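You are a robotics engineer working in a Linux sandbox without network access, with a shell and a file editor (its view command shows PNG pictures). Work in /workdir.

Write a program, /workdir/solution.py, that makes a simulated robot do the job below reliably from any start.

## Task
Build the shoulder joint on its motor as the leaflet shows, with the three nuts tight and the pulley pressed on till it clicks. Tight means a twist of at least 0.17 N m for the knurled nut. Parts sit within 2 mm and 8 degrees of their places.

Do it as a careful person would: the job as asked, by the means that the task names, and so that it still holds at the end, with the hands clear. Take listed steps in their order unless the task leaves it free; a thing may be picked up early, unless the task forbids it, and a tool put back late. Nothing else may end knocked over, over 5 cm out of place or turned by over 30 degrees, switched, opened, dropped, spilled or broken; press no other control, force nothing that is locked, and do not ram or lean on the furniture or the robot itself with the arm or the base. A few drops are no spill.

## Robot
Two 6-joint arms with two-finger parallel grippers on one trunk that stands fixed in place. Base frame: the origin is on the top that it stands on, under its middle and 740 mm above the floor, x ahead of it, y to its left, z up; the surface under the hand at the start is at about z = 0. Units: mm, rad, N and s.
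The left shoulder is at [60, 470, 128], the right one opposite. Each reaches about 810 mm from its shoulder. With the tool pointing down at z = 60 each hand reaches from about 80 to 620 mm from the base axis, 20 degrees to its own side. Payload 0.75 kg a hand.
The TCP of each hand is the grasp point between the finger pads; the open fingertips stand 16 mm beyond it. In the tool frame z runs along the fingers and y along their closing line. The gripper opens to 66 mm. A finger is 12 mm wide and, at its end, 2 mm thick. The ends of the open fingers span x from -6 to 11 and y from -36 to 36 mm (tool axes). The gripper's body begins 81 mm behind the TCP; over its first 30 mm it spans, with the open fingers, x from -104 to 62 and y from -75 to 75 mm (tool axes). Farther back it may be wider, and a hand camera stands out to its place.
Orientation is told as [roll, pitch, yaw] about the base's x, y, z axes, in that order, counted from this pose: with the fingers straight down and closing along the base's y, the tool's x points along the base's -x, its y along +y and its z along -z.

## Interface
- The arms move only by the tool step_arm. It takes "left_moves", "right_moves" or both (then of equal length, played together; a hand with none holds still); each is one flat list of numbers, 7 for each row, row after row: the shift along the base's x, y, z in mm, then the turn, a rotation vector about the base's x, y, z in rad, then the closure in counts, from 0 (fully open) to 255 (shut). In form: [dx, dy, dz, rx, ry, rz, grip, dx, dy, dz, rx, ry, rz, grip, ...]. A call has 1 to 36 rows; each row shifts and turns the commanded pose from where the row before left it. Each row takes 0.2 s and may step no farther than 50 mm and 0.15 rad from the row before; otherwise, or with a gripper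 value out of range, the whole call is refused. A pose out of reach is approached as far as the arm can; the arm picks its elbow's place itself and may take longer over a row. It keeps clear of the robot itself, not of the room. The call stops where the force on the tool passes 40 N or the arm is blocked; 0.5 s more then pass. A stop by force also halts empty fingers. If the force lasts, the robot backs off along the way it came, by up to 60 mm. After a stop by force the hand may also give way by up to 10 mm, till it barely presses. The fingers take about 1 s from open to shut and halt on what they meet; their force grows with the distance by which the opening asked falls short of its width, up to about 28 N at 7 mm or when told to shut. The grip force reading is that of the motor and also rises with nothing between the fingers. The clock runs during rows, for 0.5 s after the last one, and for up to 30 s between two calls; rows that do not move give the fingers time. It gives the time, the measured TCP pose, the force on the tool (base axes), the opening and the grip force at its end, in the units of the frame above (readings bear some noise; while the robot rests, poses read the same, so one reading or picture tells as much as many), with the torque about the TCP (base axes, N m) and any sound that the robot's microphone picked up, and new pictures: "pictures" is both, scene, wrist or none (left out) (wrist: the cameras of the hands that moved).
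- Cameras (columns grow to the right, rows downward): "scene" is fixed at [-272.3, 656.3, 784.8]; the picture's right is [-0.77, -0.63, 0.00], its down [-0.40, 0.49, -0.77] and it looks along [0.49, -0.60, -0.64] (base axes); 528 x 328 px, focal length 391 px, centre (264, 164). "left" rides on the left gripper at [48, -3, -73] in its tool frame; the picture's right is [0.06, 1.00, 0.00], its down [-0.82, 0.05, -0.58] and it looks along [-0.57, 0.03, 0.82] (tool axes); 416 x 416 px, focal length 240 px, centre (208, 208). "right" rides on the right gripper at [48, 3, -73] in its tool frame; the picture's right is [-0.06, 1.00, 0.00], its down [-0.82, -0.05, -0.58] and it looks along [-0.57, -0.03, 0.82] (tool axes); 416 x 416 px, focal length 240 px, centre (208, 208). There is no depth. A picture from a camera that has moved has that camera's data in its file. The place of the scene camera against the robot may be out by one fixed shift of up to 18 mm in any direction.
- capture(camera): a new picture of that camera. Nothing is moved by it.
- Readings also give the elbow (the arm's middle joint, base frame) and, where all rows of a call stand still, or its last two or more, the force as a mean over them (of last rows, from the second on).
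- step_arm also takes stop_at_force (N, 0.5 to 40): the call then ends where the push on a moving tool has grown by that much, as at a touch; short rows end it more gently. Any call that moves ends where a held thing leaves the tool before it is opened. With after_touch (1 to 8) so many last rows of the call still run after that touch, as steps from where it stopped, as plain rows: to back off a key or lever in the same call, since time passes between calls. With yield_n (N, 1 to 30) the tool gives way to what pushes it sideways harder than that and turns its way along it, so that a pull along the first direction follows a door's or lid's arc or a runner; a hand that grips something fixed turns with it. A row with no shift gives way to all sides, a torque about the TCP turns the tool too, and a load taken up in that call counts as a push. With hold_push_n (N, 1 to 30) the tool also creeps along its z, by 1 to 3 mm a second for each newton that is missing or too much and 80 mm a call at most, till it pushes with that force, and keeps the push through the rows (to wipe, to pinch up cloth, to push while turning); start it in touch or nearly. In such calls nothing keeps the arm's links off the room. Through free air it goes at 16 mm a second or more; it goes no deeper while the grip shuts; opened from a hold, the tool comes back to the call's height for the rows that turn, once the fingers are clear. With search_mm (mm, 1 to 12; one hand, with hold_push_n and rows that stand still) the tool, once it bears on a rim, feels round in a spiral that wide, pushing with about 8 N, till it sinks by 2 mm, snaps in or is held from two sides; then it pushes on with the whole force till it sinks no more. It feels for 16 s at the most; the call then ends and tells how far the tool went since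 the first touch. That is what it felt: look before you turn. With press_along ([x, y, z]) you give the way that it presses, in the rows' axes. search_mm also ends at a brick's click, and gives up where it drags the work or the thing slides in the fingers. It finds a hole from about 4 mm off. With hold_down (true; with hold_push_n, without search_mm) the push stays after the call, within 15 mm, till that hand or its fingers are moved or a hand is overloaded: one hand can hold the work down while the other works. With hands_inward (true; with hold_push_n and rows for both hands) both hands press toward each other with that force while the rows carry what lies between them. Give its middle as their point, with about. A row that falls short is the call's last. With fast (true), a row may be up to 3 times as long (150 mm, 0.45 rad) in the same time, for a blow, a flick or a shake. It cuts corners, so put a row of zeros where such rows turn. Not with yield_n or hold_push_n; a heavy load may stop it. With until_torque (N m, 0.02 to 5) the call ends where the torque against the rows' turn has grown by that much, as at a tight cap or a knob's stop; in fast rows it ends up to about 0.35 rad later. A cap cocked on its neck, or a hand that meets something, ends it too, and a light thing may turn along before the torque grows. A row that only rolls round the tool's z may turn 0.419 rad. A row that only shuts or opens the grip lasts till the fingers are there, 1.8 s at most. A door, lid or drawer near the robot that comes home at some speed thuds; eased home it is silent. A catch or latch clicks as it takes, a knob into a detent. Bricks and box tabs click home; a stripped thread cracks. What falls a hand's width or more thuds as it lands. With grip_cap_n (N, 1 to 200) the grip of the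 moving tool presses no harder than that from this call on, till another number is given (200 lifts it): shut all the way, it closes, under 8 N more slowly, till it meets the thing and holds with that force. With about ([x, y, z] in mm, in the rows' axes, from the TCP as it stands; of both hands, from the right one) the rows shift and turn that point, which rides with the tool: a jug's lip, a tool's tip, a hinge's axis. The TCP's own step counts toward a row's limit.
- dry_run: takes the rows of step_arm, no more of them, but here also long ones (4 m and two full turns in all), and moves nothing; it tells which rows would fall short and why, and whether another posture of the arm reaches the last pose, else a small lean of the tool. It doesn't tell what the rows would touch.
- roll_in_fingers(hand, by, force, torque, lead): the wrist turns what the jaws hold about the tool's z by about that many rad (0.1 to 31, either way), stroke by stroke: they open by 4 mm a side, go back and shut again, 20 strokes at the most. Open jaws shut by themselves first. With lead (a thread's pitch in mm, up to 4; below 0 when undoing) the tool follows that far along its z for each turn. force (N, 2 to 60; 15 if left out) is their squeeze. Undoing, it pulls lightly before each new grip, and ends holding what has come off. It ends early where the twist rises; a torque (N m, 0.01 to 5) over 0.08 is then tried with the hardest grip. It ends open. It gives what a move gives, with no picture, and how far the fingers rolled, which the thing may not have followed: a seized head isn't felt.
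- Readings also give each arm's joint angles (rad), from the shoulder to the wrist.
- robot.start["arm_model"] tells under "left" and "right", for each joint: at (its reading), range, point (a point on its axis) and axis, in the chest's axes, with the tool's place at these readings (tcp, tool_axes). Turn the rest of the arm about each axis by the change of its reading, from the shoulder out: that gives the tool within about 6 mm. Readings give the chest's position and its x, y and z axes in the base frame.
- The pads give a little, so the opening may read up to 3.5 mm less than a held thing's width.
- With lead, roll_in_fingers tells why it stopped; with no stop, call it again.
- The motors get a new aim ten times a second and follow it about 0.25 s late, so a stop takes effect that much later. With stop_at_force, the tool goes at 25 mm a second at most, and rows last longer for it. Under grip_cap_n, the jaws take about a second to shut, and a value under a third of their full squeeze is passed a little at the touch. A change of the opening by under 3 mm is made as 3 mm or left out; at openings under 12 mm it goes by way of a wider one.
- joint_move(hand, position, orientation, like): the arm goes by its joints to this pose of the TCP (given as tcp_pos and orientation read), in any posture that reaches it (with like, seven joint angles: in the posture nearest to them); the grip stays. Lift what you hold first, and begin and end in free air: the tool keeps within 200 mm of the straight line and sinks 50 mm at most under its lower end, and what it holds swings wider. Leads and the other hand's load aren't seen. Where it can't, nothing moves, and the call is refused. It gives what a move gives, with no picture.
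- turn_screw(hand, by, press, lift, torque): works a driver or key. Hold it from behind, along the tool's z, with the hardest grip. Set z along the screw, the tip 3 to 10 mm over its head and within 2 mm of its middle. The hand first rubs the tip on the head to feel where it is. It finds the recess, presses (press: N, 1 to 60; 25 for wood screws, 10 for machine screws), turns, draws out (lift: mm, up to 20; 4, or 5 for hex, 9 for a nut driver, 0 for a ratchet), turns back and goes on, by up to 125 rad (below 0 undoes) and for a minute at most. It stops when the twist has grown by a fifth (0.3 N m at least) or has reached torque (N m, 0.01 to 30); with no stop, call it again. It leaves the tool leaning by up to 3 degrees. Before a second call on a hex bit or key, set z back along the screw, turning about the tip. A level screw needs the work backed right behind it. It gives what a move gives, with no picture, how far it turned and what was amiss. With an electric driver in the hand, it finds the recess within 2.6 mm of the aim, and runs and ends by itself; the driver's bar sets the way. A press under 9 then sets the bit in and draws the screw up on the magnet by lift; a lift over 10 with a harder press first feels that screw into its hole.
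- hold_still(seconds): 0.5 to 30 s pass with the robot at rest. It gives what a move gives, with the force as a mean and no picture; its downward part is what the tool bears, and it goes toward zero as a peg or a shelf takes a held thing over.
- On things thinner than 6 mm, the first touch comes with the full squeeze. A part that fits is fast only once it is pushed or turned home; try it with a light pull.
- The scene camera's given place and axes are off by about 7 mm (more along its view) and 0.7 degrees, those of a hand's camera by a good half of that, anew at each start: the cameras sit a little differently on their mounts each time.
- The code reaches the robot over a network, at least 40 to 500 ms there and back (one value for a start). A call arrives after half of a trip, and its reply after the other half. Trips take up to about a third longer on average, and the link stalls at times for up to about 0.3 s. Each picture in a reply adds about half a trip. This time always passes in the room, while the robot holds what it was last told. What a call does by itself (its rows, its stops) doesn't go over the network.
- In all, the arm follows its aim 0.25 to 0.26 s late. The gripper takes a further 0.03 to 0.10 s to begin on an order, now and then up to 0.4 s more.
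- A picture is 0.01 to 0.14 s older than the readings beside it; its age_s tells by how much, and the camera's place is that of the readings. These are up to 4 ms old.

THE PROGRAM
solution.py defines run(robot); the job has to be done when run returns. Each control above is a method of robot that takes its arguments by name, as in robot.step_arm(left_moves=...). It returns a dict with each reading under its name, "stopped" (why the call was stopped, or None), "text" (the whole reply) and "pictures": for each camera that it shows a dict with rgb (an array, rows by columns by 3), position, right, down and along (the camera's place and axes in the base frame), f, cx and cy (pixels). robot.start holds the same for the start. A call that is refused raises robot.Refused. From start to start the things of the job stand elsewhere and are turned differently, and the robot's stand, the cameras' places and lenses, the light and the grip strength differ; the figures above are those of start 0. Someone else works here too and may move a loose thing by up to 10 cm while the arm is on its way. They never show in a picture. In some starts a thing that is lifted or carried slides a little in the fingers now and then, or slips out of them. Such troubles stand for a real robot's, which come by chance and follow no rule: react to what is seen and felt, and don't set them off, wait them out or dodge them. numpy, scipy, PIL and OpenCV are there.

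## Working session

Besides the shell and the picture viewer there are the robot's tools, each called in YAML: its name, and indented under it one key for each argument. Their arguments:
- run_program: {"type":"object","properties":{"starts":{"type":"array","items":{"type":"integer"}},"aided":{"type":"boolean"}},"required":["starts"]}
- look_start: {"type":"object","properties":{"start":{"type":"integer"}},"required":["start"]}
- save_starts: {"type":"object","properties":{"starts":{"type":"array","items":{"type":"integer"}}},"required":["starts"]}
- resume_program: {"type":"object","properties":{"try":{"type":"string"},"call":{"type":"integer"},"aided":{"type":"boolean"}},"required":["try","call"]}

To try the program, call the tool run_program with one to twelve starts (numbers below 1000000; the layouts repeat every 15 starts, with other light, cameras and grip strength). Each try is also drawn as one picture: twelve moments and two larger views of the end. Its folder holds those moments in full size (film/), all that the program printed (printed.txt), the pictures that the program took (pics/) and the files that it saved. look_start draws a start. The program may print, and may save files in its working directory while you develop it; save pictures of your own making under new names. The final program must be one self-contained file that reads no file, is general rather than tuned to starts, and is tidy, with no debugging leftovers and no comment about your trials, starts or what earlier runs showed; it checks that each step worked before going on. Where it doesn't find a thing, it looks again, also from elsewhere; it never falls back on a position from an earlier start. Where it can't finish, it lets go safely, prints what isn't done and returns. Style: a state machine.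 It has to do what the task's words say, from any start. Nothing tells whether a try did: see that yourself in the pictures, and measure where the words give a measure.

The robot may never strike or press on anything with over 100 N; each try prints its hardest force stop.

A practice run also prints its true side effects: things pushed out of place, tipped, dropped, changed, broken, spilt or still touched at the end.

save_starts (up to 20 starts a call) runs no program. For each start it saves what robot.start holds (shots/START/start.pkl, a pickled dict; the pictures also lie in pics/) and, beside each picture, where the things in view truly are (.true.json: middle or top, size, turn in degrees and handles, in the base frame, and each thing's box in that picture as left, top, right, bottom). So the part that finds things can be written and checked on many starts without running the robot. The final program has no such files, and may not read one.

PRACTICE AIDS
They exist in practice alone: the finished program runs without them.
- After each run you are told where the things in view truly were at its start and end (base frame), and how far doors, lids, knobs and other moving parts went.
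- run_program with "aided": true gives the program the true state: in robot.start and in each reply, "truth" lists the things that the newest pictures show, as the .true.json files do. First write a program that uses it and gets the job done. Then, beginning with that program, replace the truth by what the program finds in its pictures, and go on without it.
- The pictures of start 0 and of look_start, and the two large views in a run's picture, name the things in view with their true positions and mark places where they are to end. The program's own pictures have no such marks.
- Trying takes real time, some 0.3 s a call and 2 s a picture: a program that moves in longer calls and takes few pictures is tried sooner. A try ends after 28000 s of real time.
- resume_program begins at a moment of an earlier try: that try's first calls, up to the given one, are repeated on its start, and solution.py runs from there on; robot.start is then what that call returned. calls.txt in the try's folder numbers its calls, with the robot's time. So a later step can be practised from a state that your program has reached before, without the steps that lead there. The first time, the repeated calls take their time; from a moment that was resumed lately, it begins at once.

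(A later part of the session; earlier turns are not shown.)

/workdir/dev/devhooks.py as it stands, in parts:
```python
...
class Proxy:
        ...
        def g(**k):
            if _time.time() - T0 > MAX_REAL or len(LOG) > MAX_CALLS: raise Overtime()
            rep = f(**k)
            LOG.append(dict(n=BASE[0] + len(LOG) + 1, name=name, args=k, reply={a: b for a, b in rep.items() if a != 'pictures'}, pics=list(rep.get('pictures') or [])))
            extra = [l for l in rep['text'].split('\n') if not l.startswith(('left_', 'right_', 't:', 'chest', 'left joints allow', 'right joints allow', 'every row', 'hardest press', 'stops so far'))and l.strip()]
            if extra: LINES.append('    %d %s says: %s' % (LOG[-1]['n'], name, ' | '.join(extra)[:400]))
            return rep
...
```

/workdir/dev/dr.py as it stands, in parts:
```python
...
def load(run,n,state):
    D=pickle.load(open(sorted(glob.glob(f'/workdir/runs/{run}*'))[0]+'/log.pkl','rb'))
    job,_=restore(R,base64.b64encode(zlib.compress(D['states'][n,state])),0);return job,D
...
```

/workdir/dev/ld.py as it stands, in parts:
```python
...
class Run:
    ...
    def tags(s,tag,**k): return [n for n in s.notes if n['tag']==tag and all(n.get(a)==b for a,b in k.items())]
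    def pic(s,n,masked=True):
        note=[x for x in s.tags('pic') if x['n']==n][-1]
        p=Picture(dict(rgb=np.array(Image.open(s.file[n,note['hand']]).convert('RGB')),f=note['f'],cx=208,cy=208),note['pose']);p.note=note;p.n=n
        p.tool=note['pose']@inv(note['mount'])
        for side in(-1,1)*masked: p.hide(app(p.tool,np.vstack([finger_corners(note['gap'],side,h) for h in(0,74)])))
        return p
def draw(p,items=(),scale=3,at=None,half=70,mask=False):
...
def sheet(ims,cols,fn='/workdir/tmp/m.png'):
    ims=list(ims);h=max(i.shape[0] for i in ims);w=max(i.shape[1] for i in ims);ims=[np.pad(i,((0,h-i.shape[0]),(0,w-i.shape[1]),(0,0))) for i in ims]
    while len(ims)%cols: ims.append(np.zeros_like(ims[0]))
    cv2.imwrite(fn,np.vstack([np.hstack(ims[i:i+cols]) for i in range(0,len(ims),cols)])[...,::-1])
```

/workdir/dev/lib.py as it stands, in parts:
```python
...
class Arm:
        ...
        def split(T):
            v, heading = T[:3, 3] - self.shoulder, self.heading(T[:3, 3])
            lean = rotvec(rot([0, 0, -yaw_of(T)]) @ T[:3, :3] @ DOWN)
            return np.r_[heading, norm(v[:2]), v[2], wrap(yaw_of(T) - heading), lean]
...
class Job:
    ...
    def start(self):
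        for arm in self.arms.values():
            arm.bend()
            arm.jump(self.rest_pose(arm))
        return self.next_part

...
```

View /workdir/tmp/m.png

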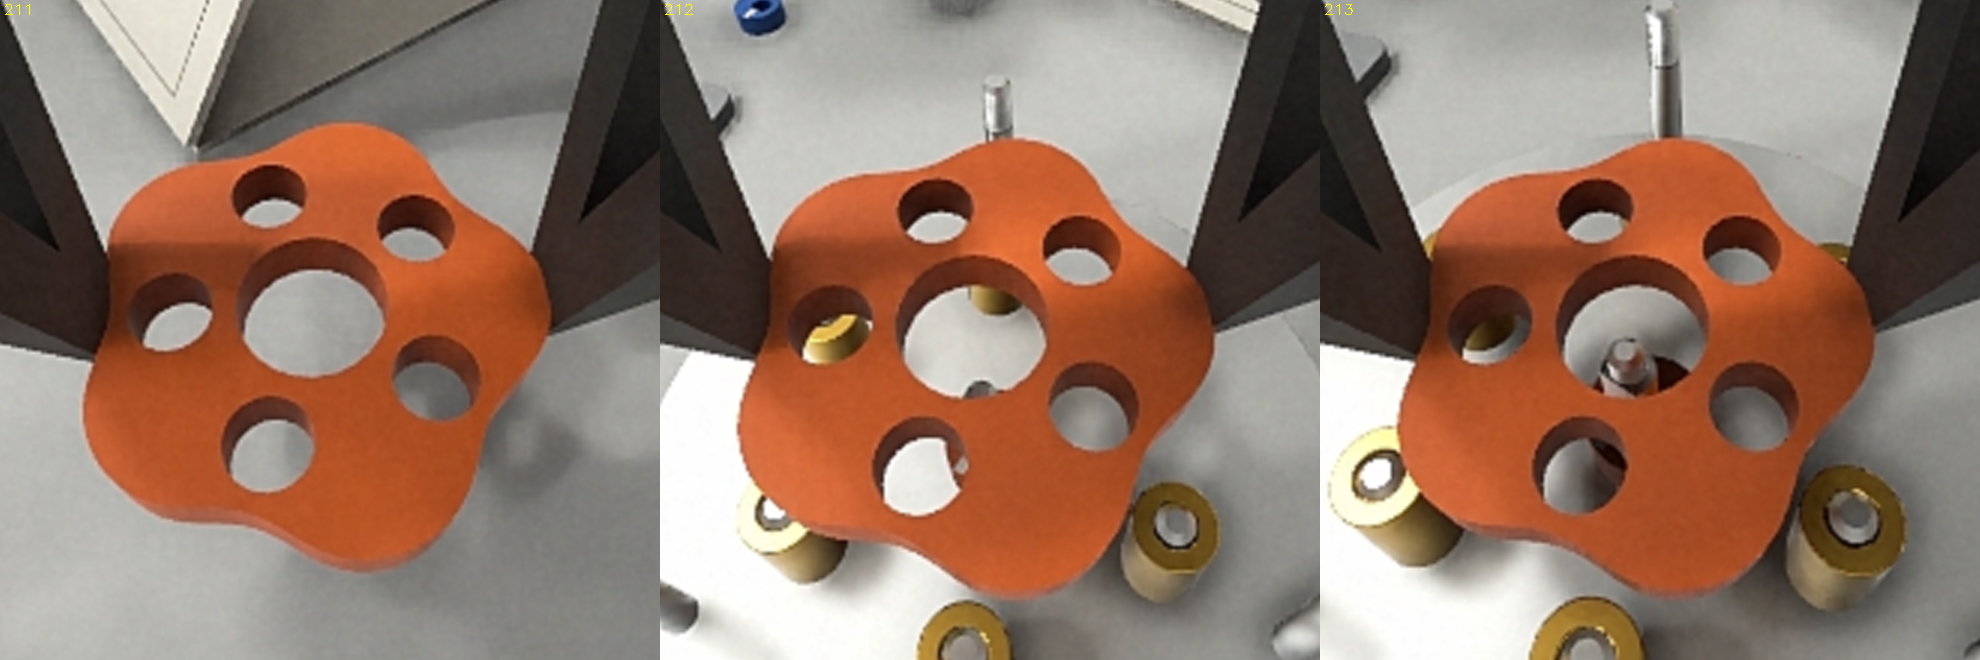

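```bash
cd /workdir/dev; cat ld.py; python3 - <<'E'
import pickle,glob
for f in sorted(glob.glob('/workdir/runs/028*/log.pkl')):
    D=pickle.load(open(f,'rb'))
    dr=[(x['n'],x['kind']) for x in D['notes'] if x['tag']=='dropped']
    n=dr[-1][0];pics=[x['n'] for x in D['notes'] if x['tag']=='pic' and n<x['n']<=n+12 and x['hand']=='left']
    tr={}
    for l in D['log']:
        if l['n'] in pics:
            for t in l['reply'].get('truth',[]):
                if any(k in t['name'] for k in ('sleeve','nut','blue cam','washer')): tr[t['name'][-6:],tuple(round(v) for v in t['middle'])]=t.get('size')
    print(f.split('/')[3],dr,pics[0],pics[-1],[k for k in tr if k[1][2]not in (23,17)])
print(D['log'][5]['reply']['truth'][:1] if 'truth' in D['log'][5]['reply'] else '')
E
```

```text
from lib import *
import pickle,glob,json,time
from PIL import Image
np.set_printoptions(precision=2,suppress=True,linewidth=220)
class Run:
    def __init__(s,name):
        s.dir=sorted(glob.glob(f'/workdir/runs/{name}*'))[0];d=pickle.load(open(s.dir+'/log.pkl','rb'));s.log,s.notes=d['log'],d['notes']
        fs=sorted(glob.glob(s.dir+'/pics/*.png'),key=lambda f:int(f.split('/')[-1].split('_')[0]));s.file={}
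        for h in('left','right','scene'):
            ns=[l['n'] for l in s.log if h in l['pics']];f=[x for x in fs if x.endswith(h+'.png')]
            if ns: s.file.update({(n,h):x for n,x in zip(ns,f[len(f)-len(ns):])})
    def tags(s,tag,**k): return [n for n in s.notes if n['tag']==tag and all(n.get(a)==b for a,b in k.items())]
    def pic(s,n,masked=True):
        note=[x for x in s.tags('pic') if x['n']==n][-1]
        p=Picture(dict(rgb=np.array(Image.open(s.file[n,note['hand']]).convert('RGB')),f=note['f'],cx=208,cy=208),note['pose']);p.note=note;p.n=n
        p.tool=note['pose']@inv(note['mount'])
        for side in(-1,1)*masked: p.hide(app(p.tool,np.vstack([finger_corners(note['gap'],side,h) for h in(0,74)])))
        return p
def draw(p,items=(),scale=3,at=None,half=70,mask=False):
    im=np.clip(p.image,0,255).astype(np.uint8)
    if mask: im=np.where(p.hidden[...,None]>0,im//2+np.array([0,0,90],np.uint8),im)
    im=cv2.resize(im,None,fx=scale,fy=scale,interpolation=cv2.INTER_CUBIC)
    for shape,T in items:
        P,uv,n=p.outline(shape,T)
        if len(P)==0: continue
        d,w=p.nearest_edges(uv,n,.8);w=w*np.exp(-(d/.85)**2)
        for q,k in zip(uv,w): im[tuple(np.round((q+.5)*scale-.5).astype(int)[::-1])]=(255*(1-k),255*k,0)
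    if at is not None:
        u,v=np.round(p.project(np.array(at,float))*scale).astype(int);h=int(half*scale);im=np.pad(im,((h,h),(h,h),(0,0)));u=int(np.clip(u,0,416*scale));v=int(np.clip(v,0,416*scale));im=im[v:v+2*h,u:u+2*h]
    im=np.ascontiguousarray(im[::-1,::-1]);cv2.putText(im,str(getattr(p,'n','')),(3,14),0,.5,(255,255,0));return im
def sheet(ims,cols,fn='/workdir/tmp/m.png'):
    ims=list(ims);h=max(i.shape[0] for i in ims);w=max(i.shape[1] for i in ims);ims=[np.pad(i,((0,h-i.shape[0]),(0,w-i.shape[1]),(0,0))) for i in ims]
    while len(ims)%cols: ims.append(np.zeros_like(ims[0]))
    cv2.imwrite(fn,np.vstack([np.hstack(ims[i:i+cols]) for i in range(0,len(ims),cols)])[...,::-1])Traceback (most recent call last):
  File "<stdin>", line 10, in <module>
KeyError: 'middle'
```

```bash
cd /workdir/dev; python3 - <<'E'
import pickle,glob
D=pickle.load(open('/workdir/runs/028_start0/log.pkl','rb'))
dr=[(x['n'],x['kind']) for x in D['notes'] if x['tag']=='dropped'];n=dr[-1][0]
print(dr)
for l in D['log']:
    if l['n']==n+2: print(str(l['reply'].get('truth'))[:900])
E
cat > an2.py <<'E'
from ld import *
ims=[]
for s in (0,1,19,6,18,23,14,8):
    R=Run('028_start%d/'%s if 0 else '028_start%d'%s); 
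    R=Run.__new__(Run);d='/workdir/runs/028_start%d'%s
    import glob as g; _g=g.glob
    glob.glob=lambda p,_g=_g: [d] if p.endswith('X*') else _g(p)
    R=Run('X');glob.glob=_g
    n=R.tags('dropped')[-1]['n'];ns=[x['n'] for x in R.tags('pic') if n<x['n']<=n+12 and x['hand']=='left']
    p=R.pic(ns[1]);ims.append(draw(p,[],2,(80,220,0),110))
sheet(ims,4)
E
sed -i "s|s.dir=sorted(glob.glob(f'/workdir/runs/{name}\*'))\[0\]|s.dir=sorted(glob.glob(f'/workdir/runs/{name}*'))[0]|" ld.py; python3 an2.py
```

```text
[(136, 'sleeve'), (142, 'sleeve'), (148, 'washer')]
[{'name': 'shoulder motor', 'centre': [174.0, -16.0, 43.0], 'size': [136.0, 136.0, 85.0], 'yaw': -85.0, 'tilt': 0, 'foot_top_z': [0.0, 85.0]}, {'name': 'brass roller', 'centre': [177.0, -51.0, 55.0], 'size': [13.0, 12.0, 21.0], 'yaw': -40.0, 'tilt': 0, 'foot_top_z': [44.0, 65.0]}, {'name': 'brass roller', 'centre': [203.0, 4.0, 55.0], 'size': [13.0, 12.0, 21.0], 'yaw': -87.0, 'tilt': 0, 'foot_top_z': [44.0, 65.0]}, {'name': 'brass roller', 'centre': [170.0, 19.0, 55.0], 'size': [13.0, 12.0, 21.0], 'yaw': -77.0, 'tilt': 0, 'foot_top_z': [44.0, 65.0]}, {'name': 'brass roller', 'centre': [145.0, -36.0, 55.0], 'size': [13.0, 12.0, 21.0], 'yaw': -72.0, 'tilt': 0, 'foot_top_z': [44.0, 65.0]}, {'name': 'brass roller', 'centre': [205.0, -31.0, 55.0], 'size': [13.0, 12.0, 21.0], 'yaw': -61.0, 'tilt': 0, 'foot_top_z': [44.0, 65.0]}, {'name': 'brass roller', 'centre': [142.0, -1.0, 55.0], 'size': [
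```

View /workdir/tmp/m.png

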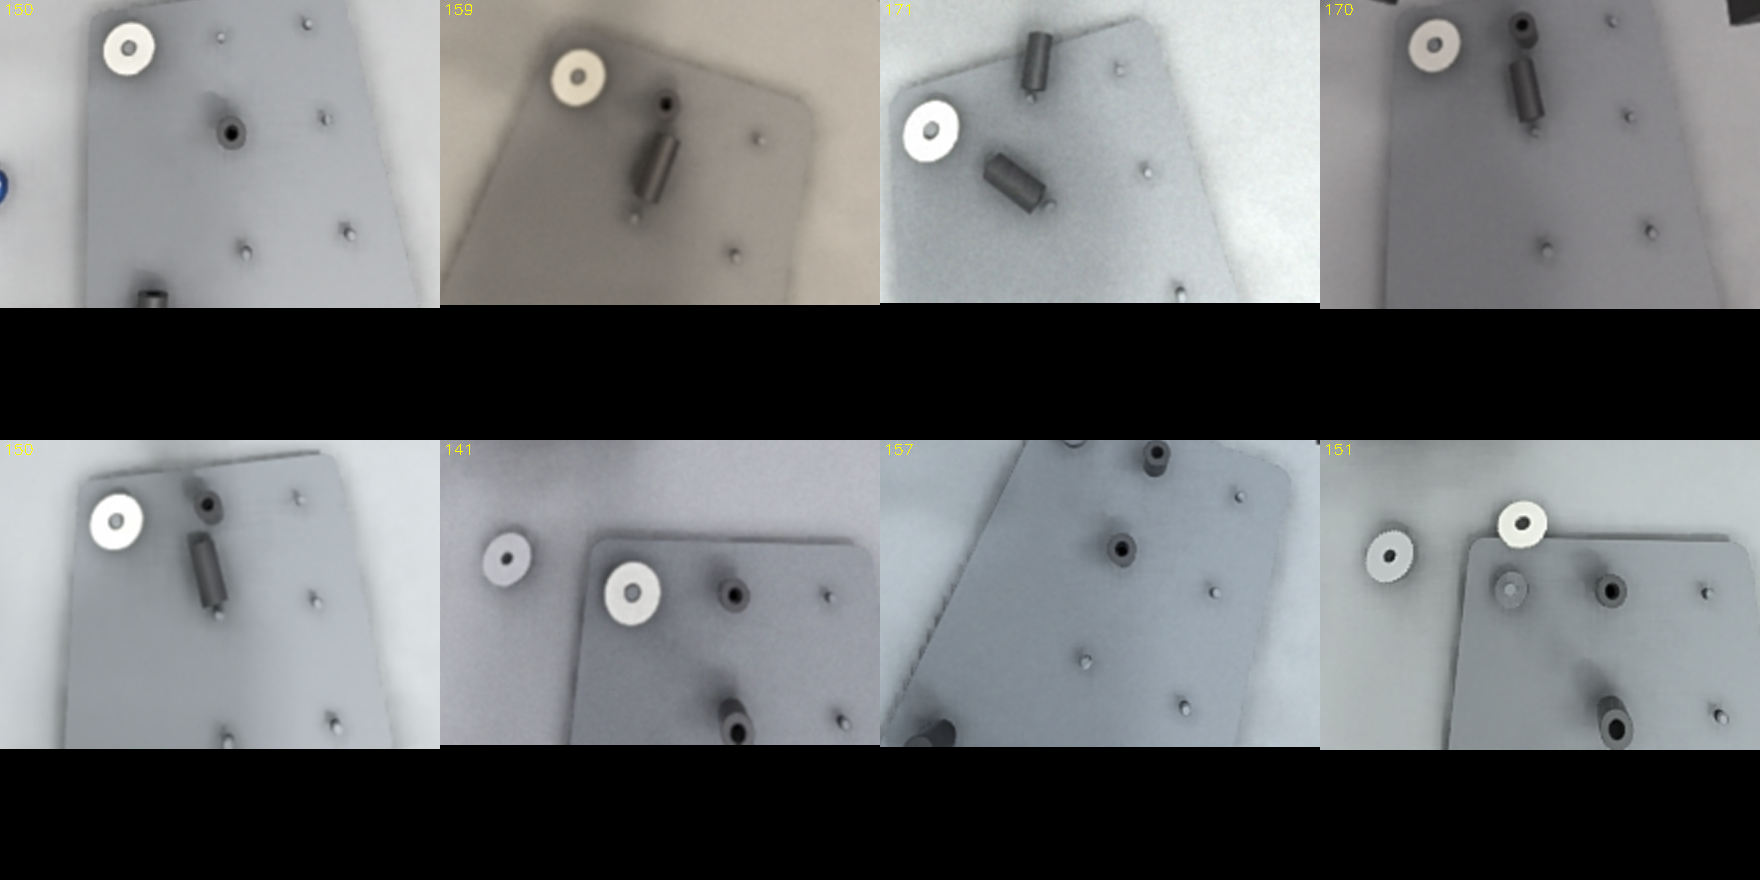

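```bash
cd /workdir/dev; python3 - <<'E'
import pickle,glob
for f in sorted(glob.glob('/workdir/runs/028*/log.pkl')):
    D=pickle.load(open(f,'rb'))
    dr=[(x['n'],x['kind'],x['at'][:2].round()) for x in D['notes'] if x['tag']=='dropped']
    n=dr[-1][0];pics=[x['n'] for x in D['notes'] if x['tag']=='pic' and n<x['n']<=n+12 and x['hand']=='left']
    tr={}
    for l in D['log']:
        if l['n'] in pics:
            for t in l['reply'].get('truth',[]):
                if any(k in t['name'] for k in ('sleeve',dr[-1][1])) and (t['tilt']>5 or 'sleeve' not in t['name']): tr[t['name'][-6:],tuple(round(v) for v in t['centre']),t['tilt']]=1
    print(f.split('/')[3],dr[-1],pics[0],pics[-1],list(tr))
E
head -c 900 ../runs/028_start0/calls.txt; python3 -c "
import pickle;s=pickle.load(open('/workdir/shots/0/start.pkl','rb'));print(s['arm_model']['left']['range'])"
```

```text
028_start0 (148, 'washer', array([136., 140.])) 149 158 [('sleeve', (117, 75, 7), 90), ('sleeve', (95, 262, 15), 90), ('washer', (128, 145, 17), 0)]
028_start1 (157, 'washer', array([131., 155.])) 158 167 [('sleeve', (87, 199, 15), 90), ('sleeve', (184, 312, 15), 90), ('washer', (134, 162, 17), 0)]
028_start10 (144, 'washer', array([109., 152.])) 145 154 [('washer', (115, 156, 17), 0)]
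028_start12 (181, 'washer', array([114., 179.])) 182 191 [('washer', (117, 185, 17), 0)]
028_start14 (155, 'washer', array([107., 108.])) 156 165 [('washer', (106, 73, 1), 180)]
028_start18 (148, 'washer', array([142., 159.])) 149 158 [('sleeve', (100, 182, 15), 90), ('washer', (152, 163, 17), 0)]
028_start19 (169, 'washer', array([169., 184.])) 170 179 [('sleeve', (121, 209, 15), 90), ('sleeve', (121, 152, 15), 90), ('washer', (168, 190, 17), 0)]
028_start23 (139, 'washer', array([ 97., 189.])) 140 149 [('sleeve', (61, 333, 15), 90), ('washer', (101, 192, 17), 0)]
028_start26 (150, 'washer', array([178., 206.])) 151 160 [('washer', (171, 195, 17), 0)]
028_start5 (149, 'washer', array([168., 131.])) 150 159 [('washer', (162, 134, 17), 0)]
028_start6 (168, 'washer', array([147., 142.])) 169 178 [('sleeve', (85, 157, 15), 90), ('washer', (137, 138, 17), 0)]
028_start8 (149, 'washer', array([ 97., 188.])) 150 159 [('washer', (103, 160, 7), 23)]
1 1.7 s joint_move
2 3.1 s joint_move
3 4.7 s step_arm
4 6.8 s step_arm
5 8.4 s step_arm
6 12.5 s step_arm
7 15.7 s step_arm
8 20.0 s step_arm
9 24.2 s step_arm
10 28.5 s step_arm
11 32.8 s step_arm
12 35.7 s step_arm
13 40.7 s step_arm
14 46.6 s step_arm
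15 53.0 s step_arm
16 57.9 s step_arm
17 62.3 s step_arm
18 65.3 s dry_run
19 70.1 s step_arm
20 73.1 s step_arm
21 75.8 s step_arm
22 80.1 s step_arm
23 81.8 s step_arm
24 82.9 s step_arm
25 84.0 s step_arm
26 85.0 s step_arm
27 86.1 s step_arm
28 87.5 s step_arm
29 89.0 s step_arm
30 90.4 s step_arm
31 93.8 s step_arm
32 95.2 s step_arm
33 96.4 s step_arm
34 97.8 s step_arm
35 99.2 s step_arm
36 100.4 s step_arm
37 104.4 s step_arm
38 105.0 s dry_run
39 110.5 s step_arm
40 113.6 s step_arm
41 116.3 s step_arm
42 122.8 s step_arm
43 124.8 s step_arm
44 125.9 s step_arm
45 126.8 s step_arm
46 127.9 s step_arm
47 128.9 s step_arm
48 130.[[-3.05433, 3.05433], [-1.81514, 1.22173], [0.0, 0.0], [0.03491, 3.10669], [-3.05433, 3.05433], [-1.8326, 2.19911], [-3.05433, 3.05433]]
```

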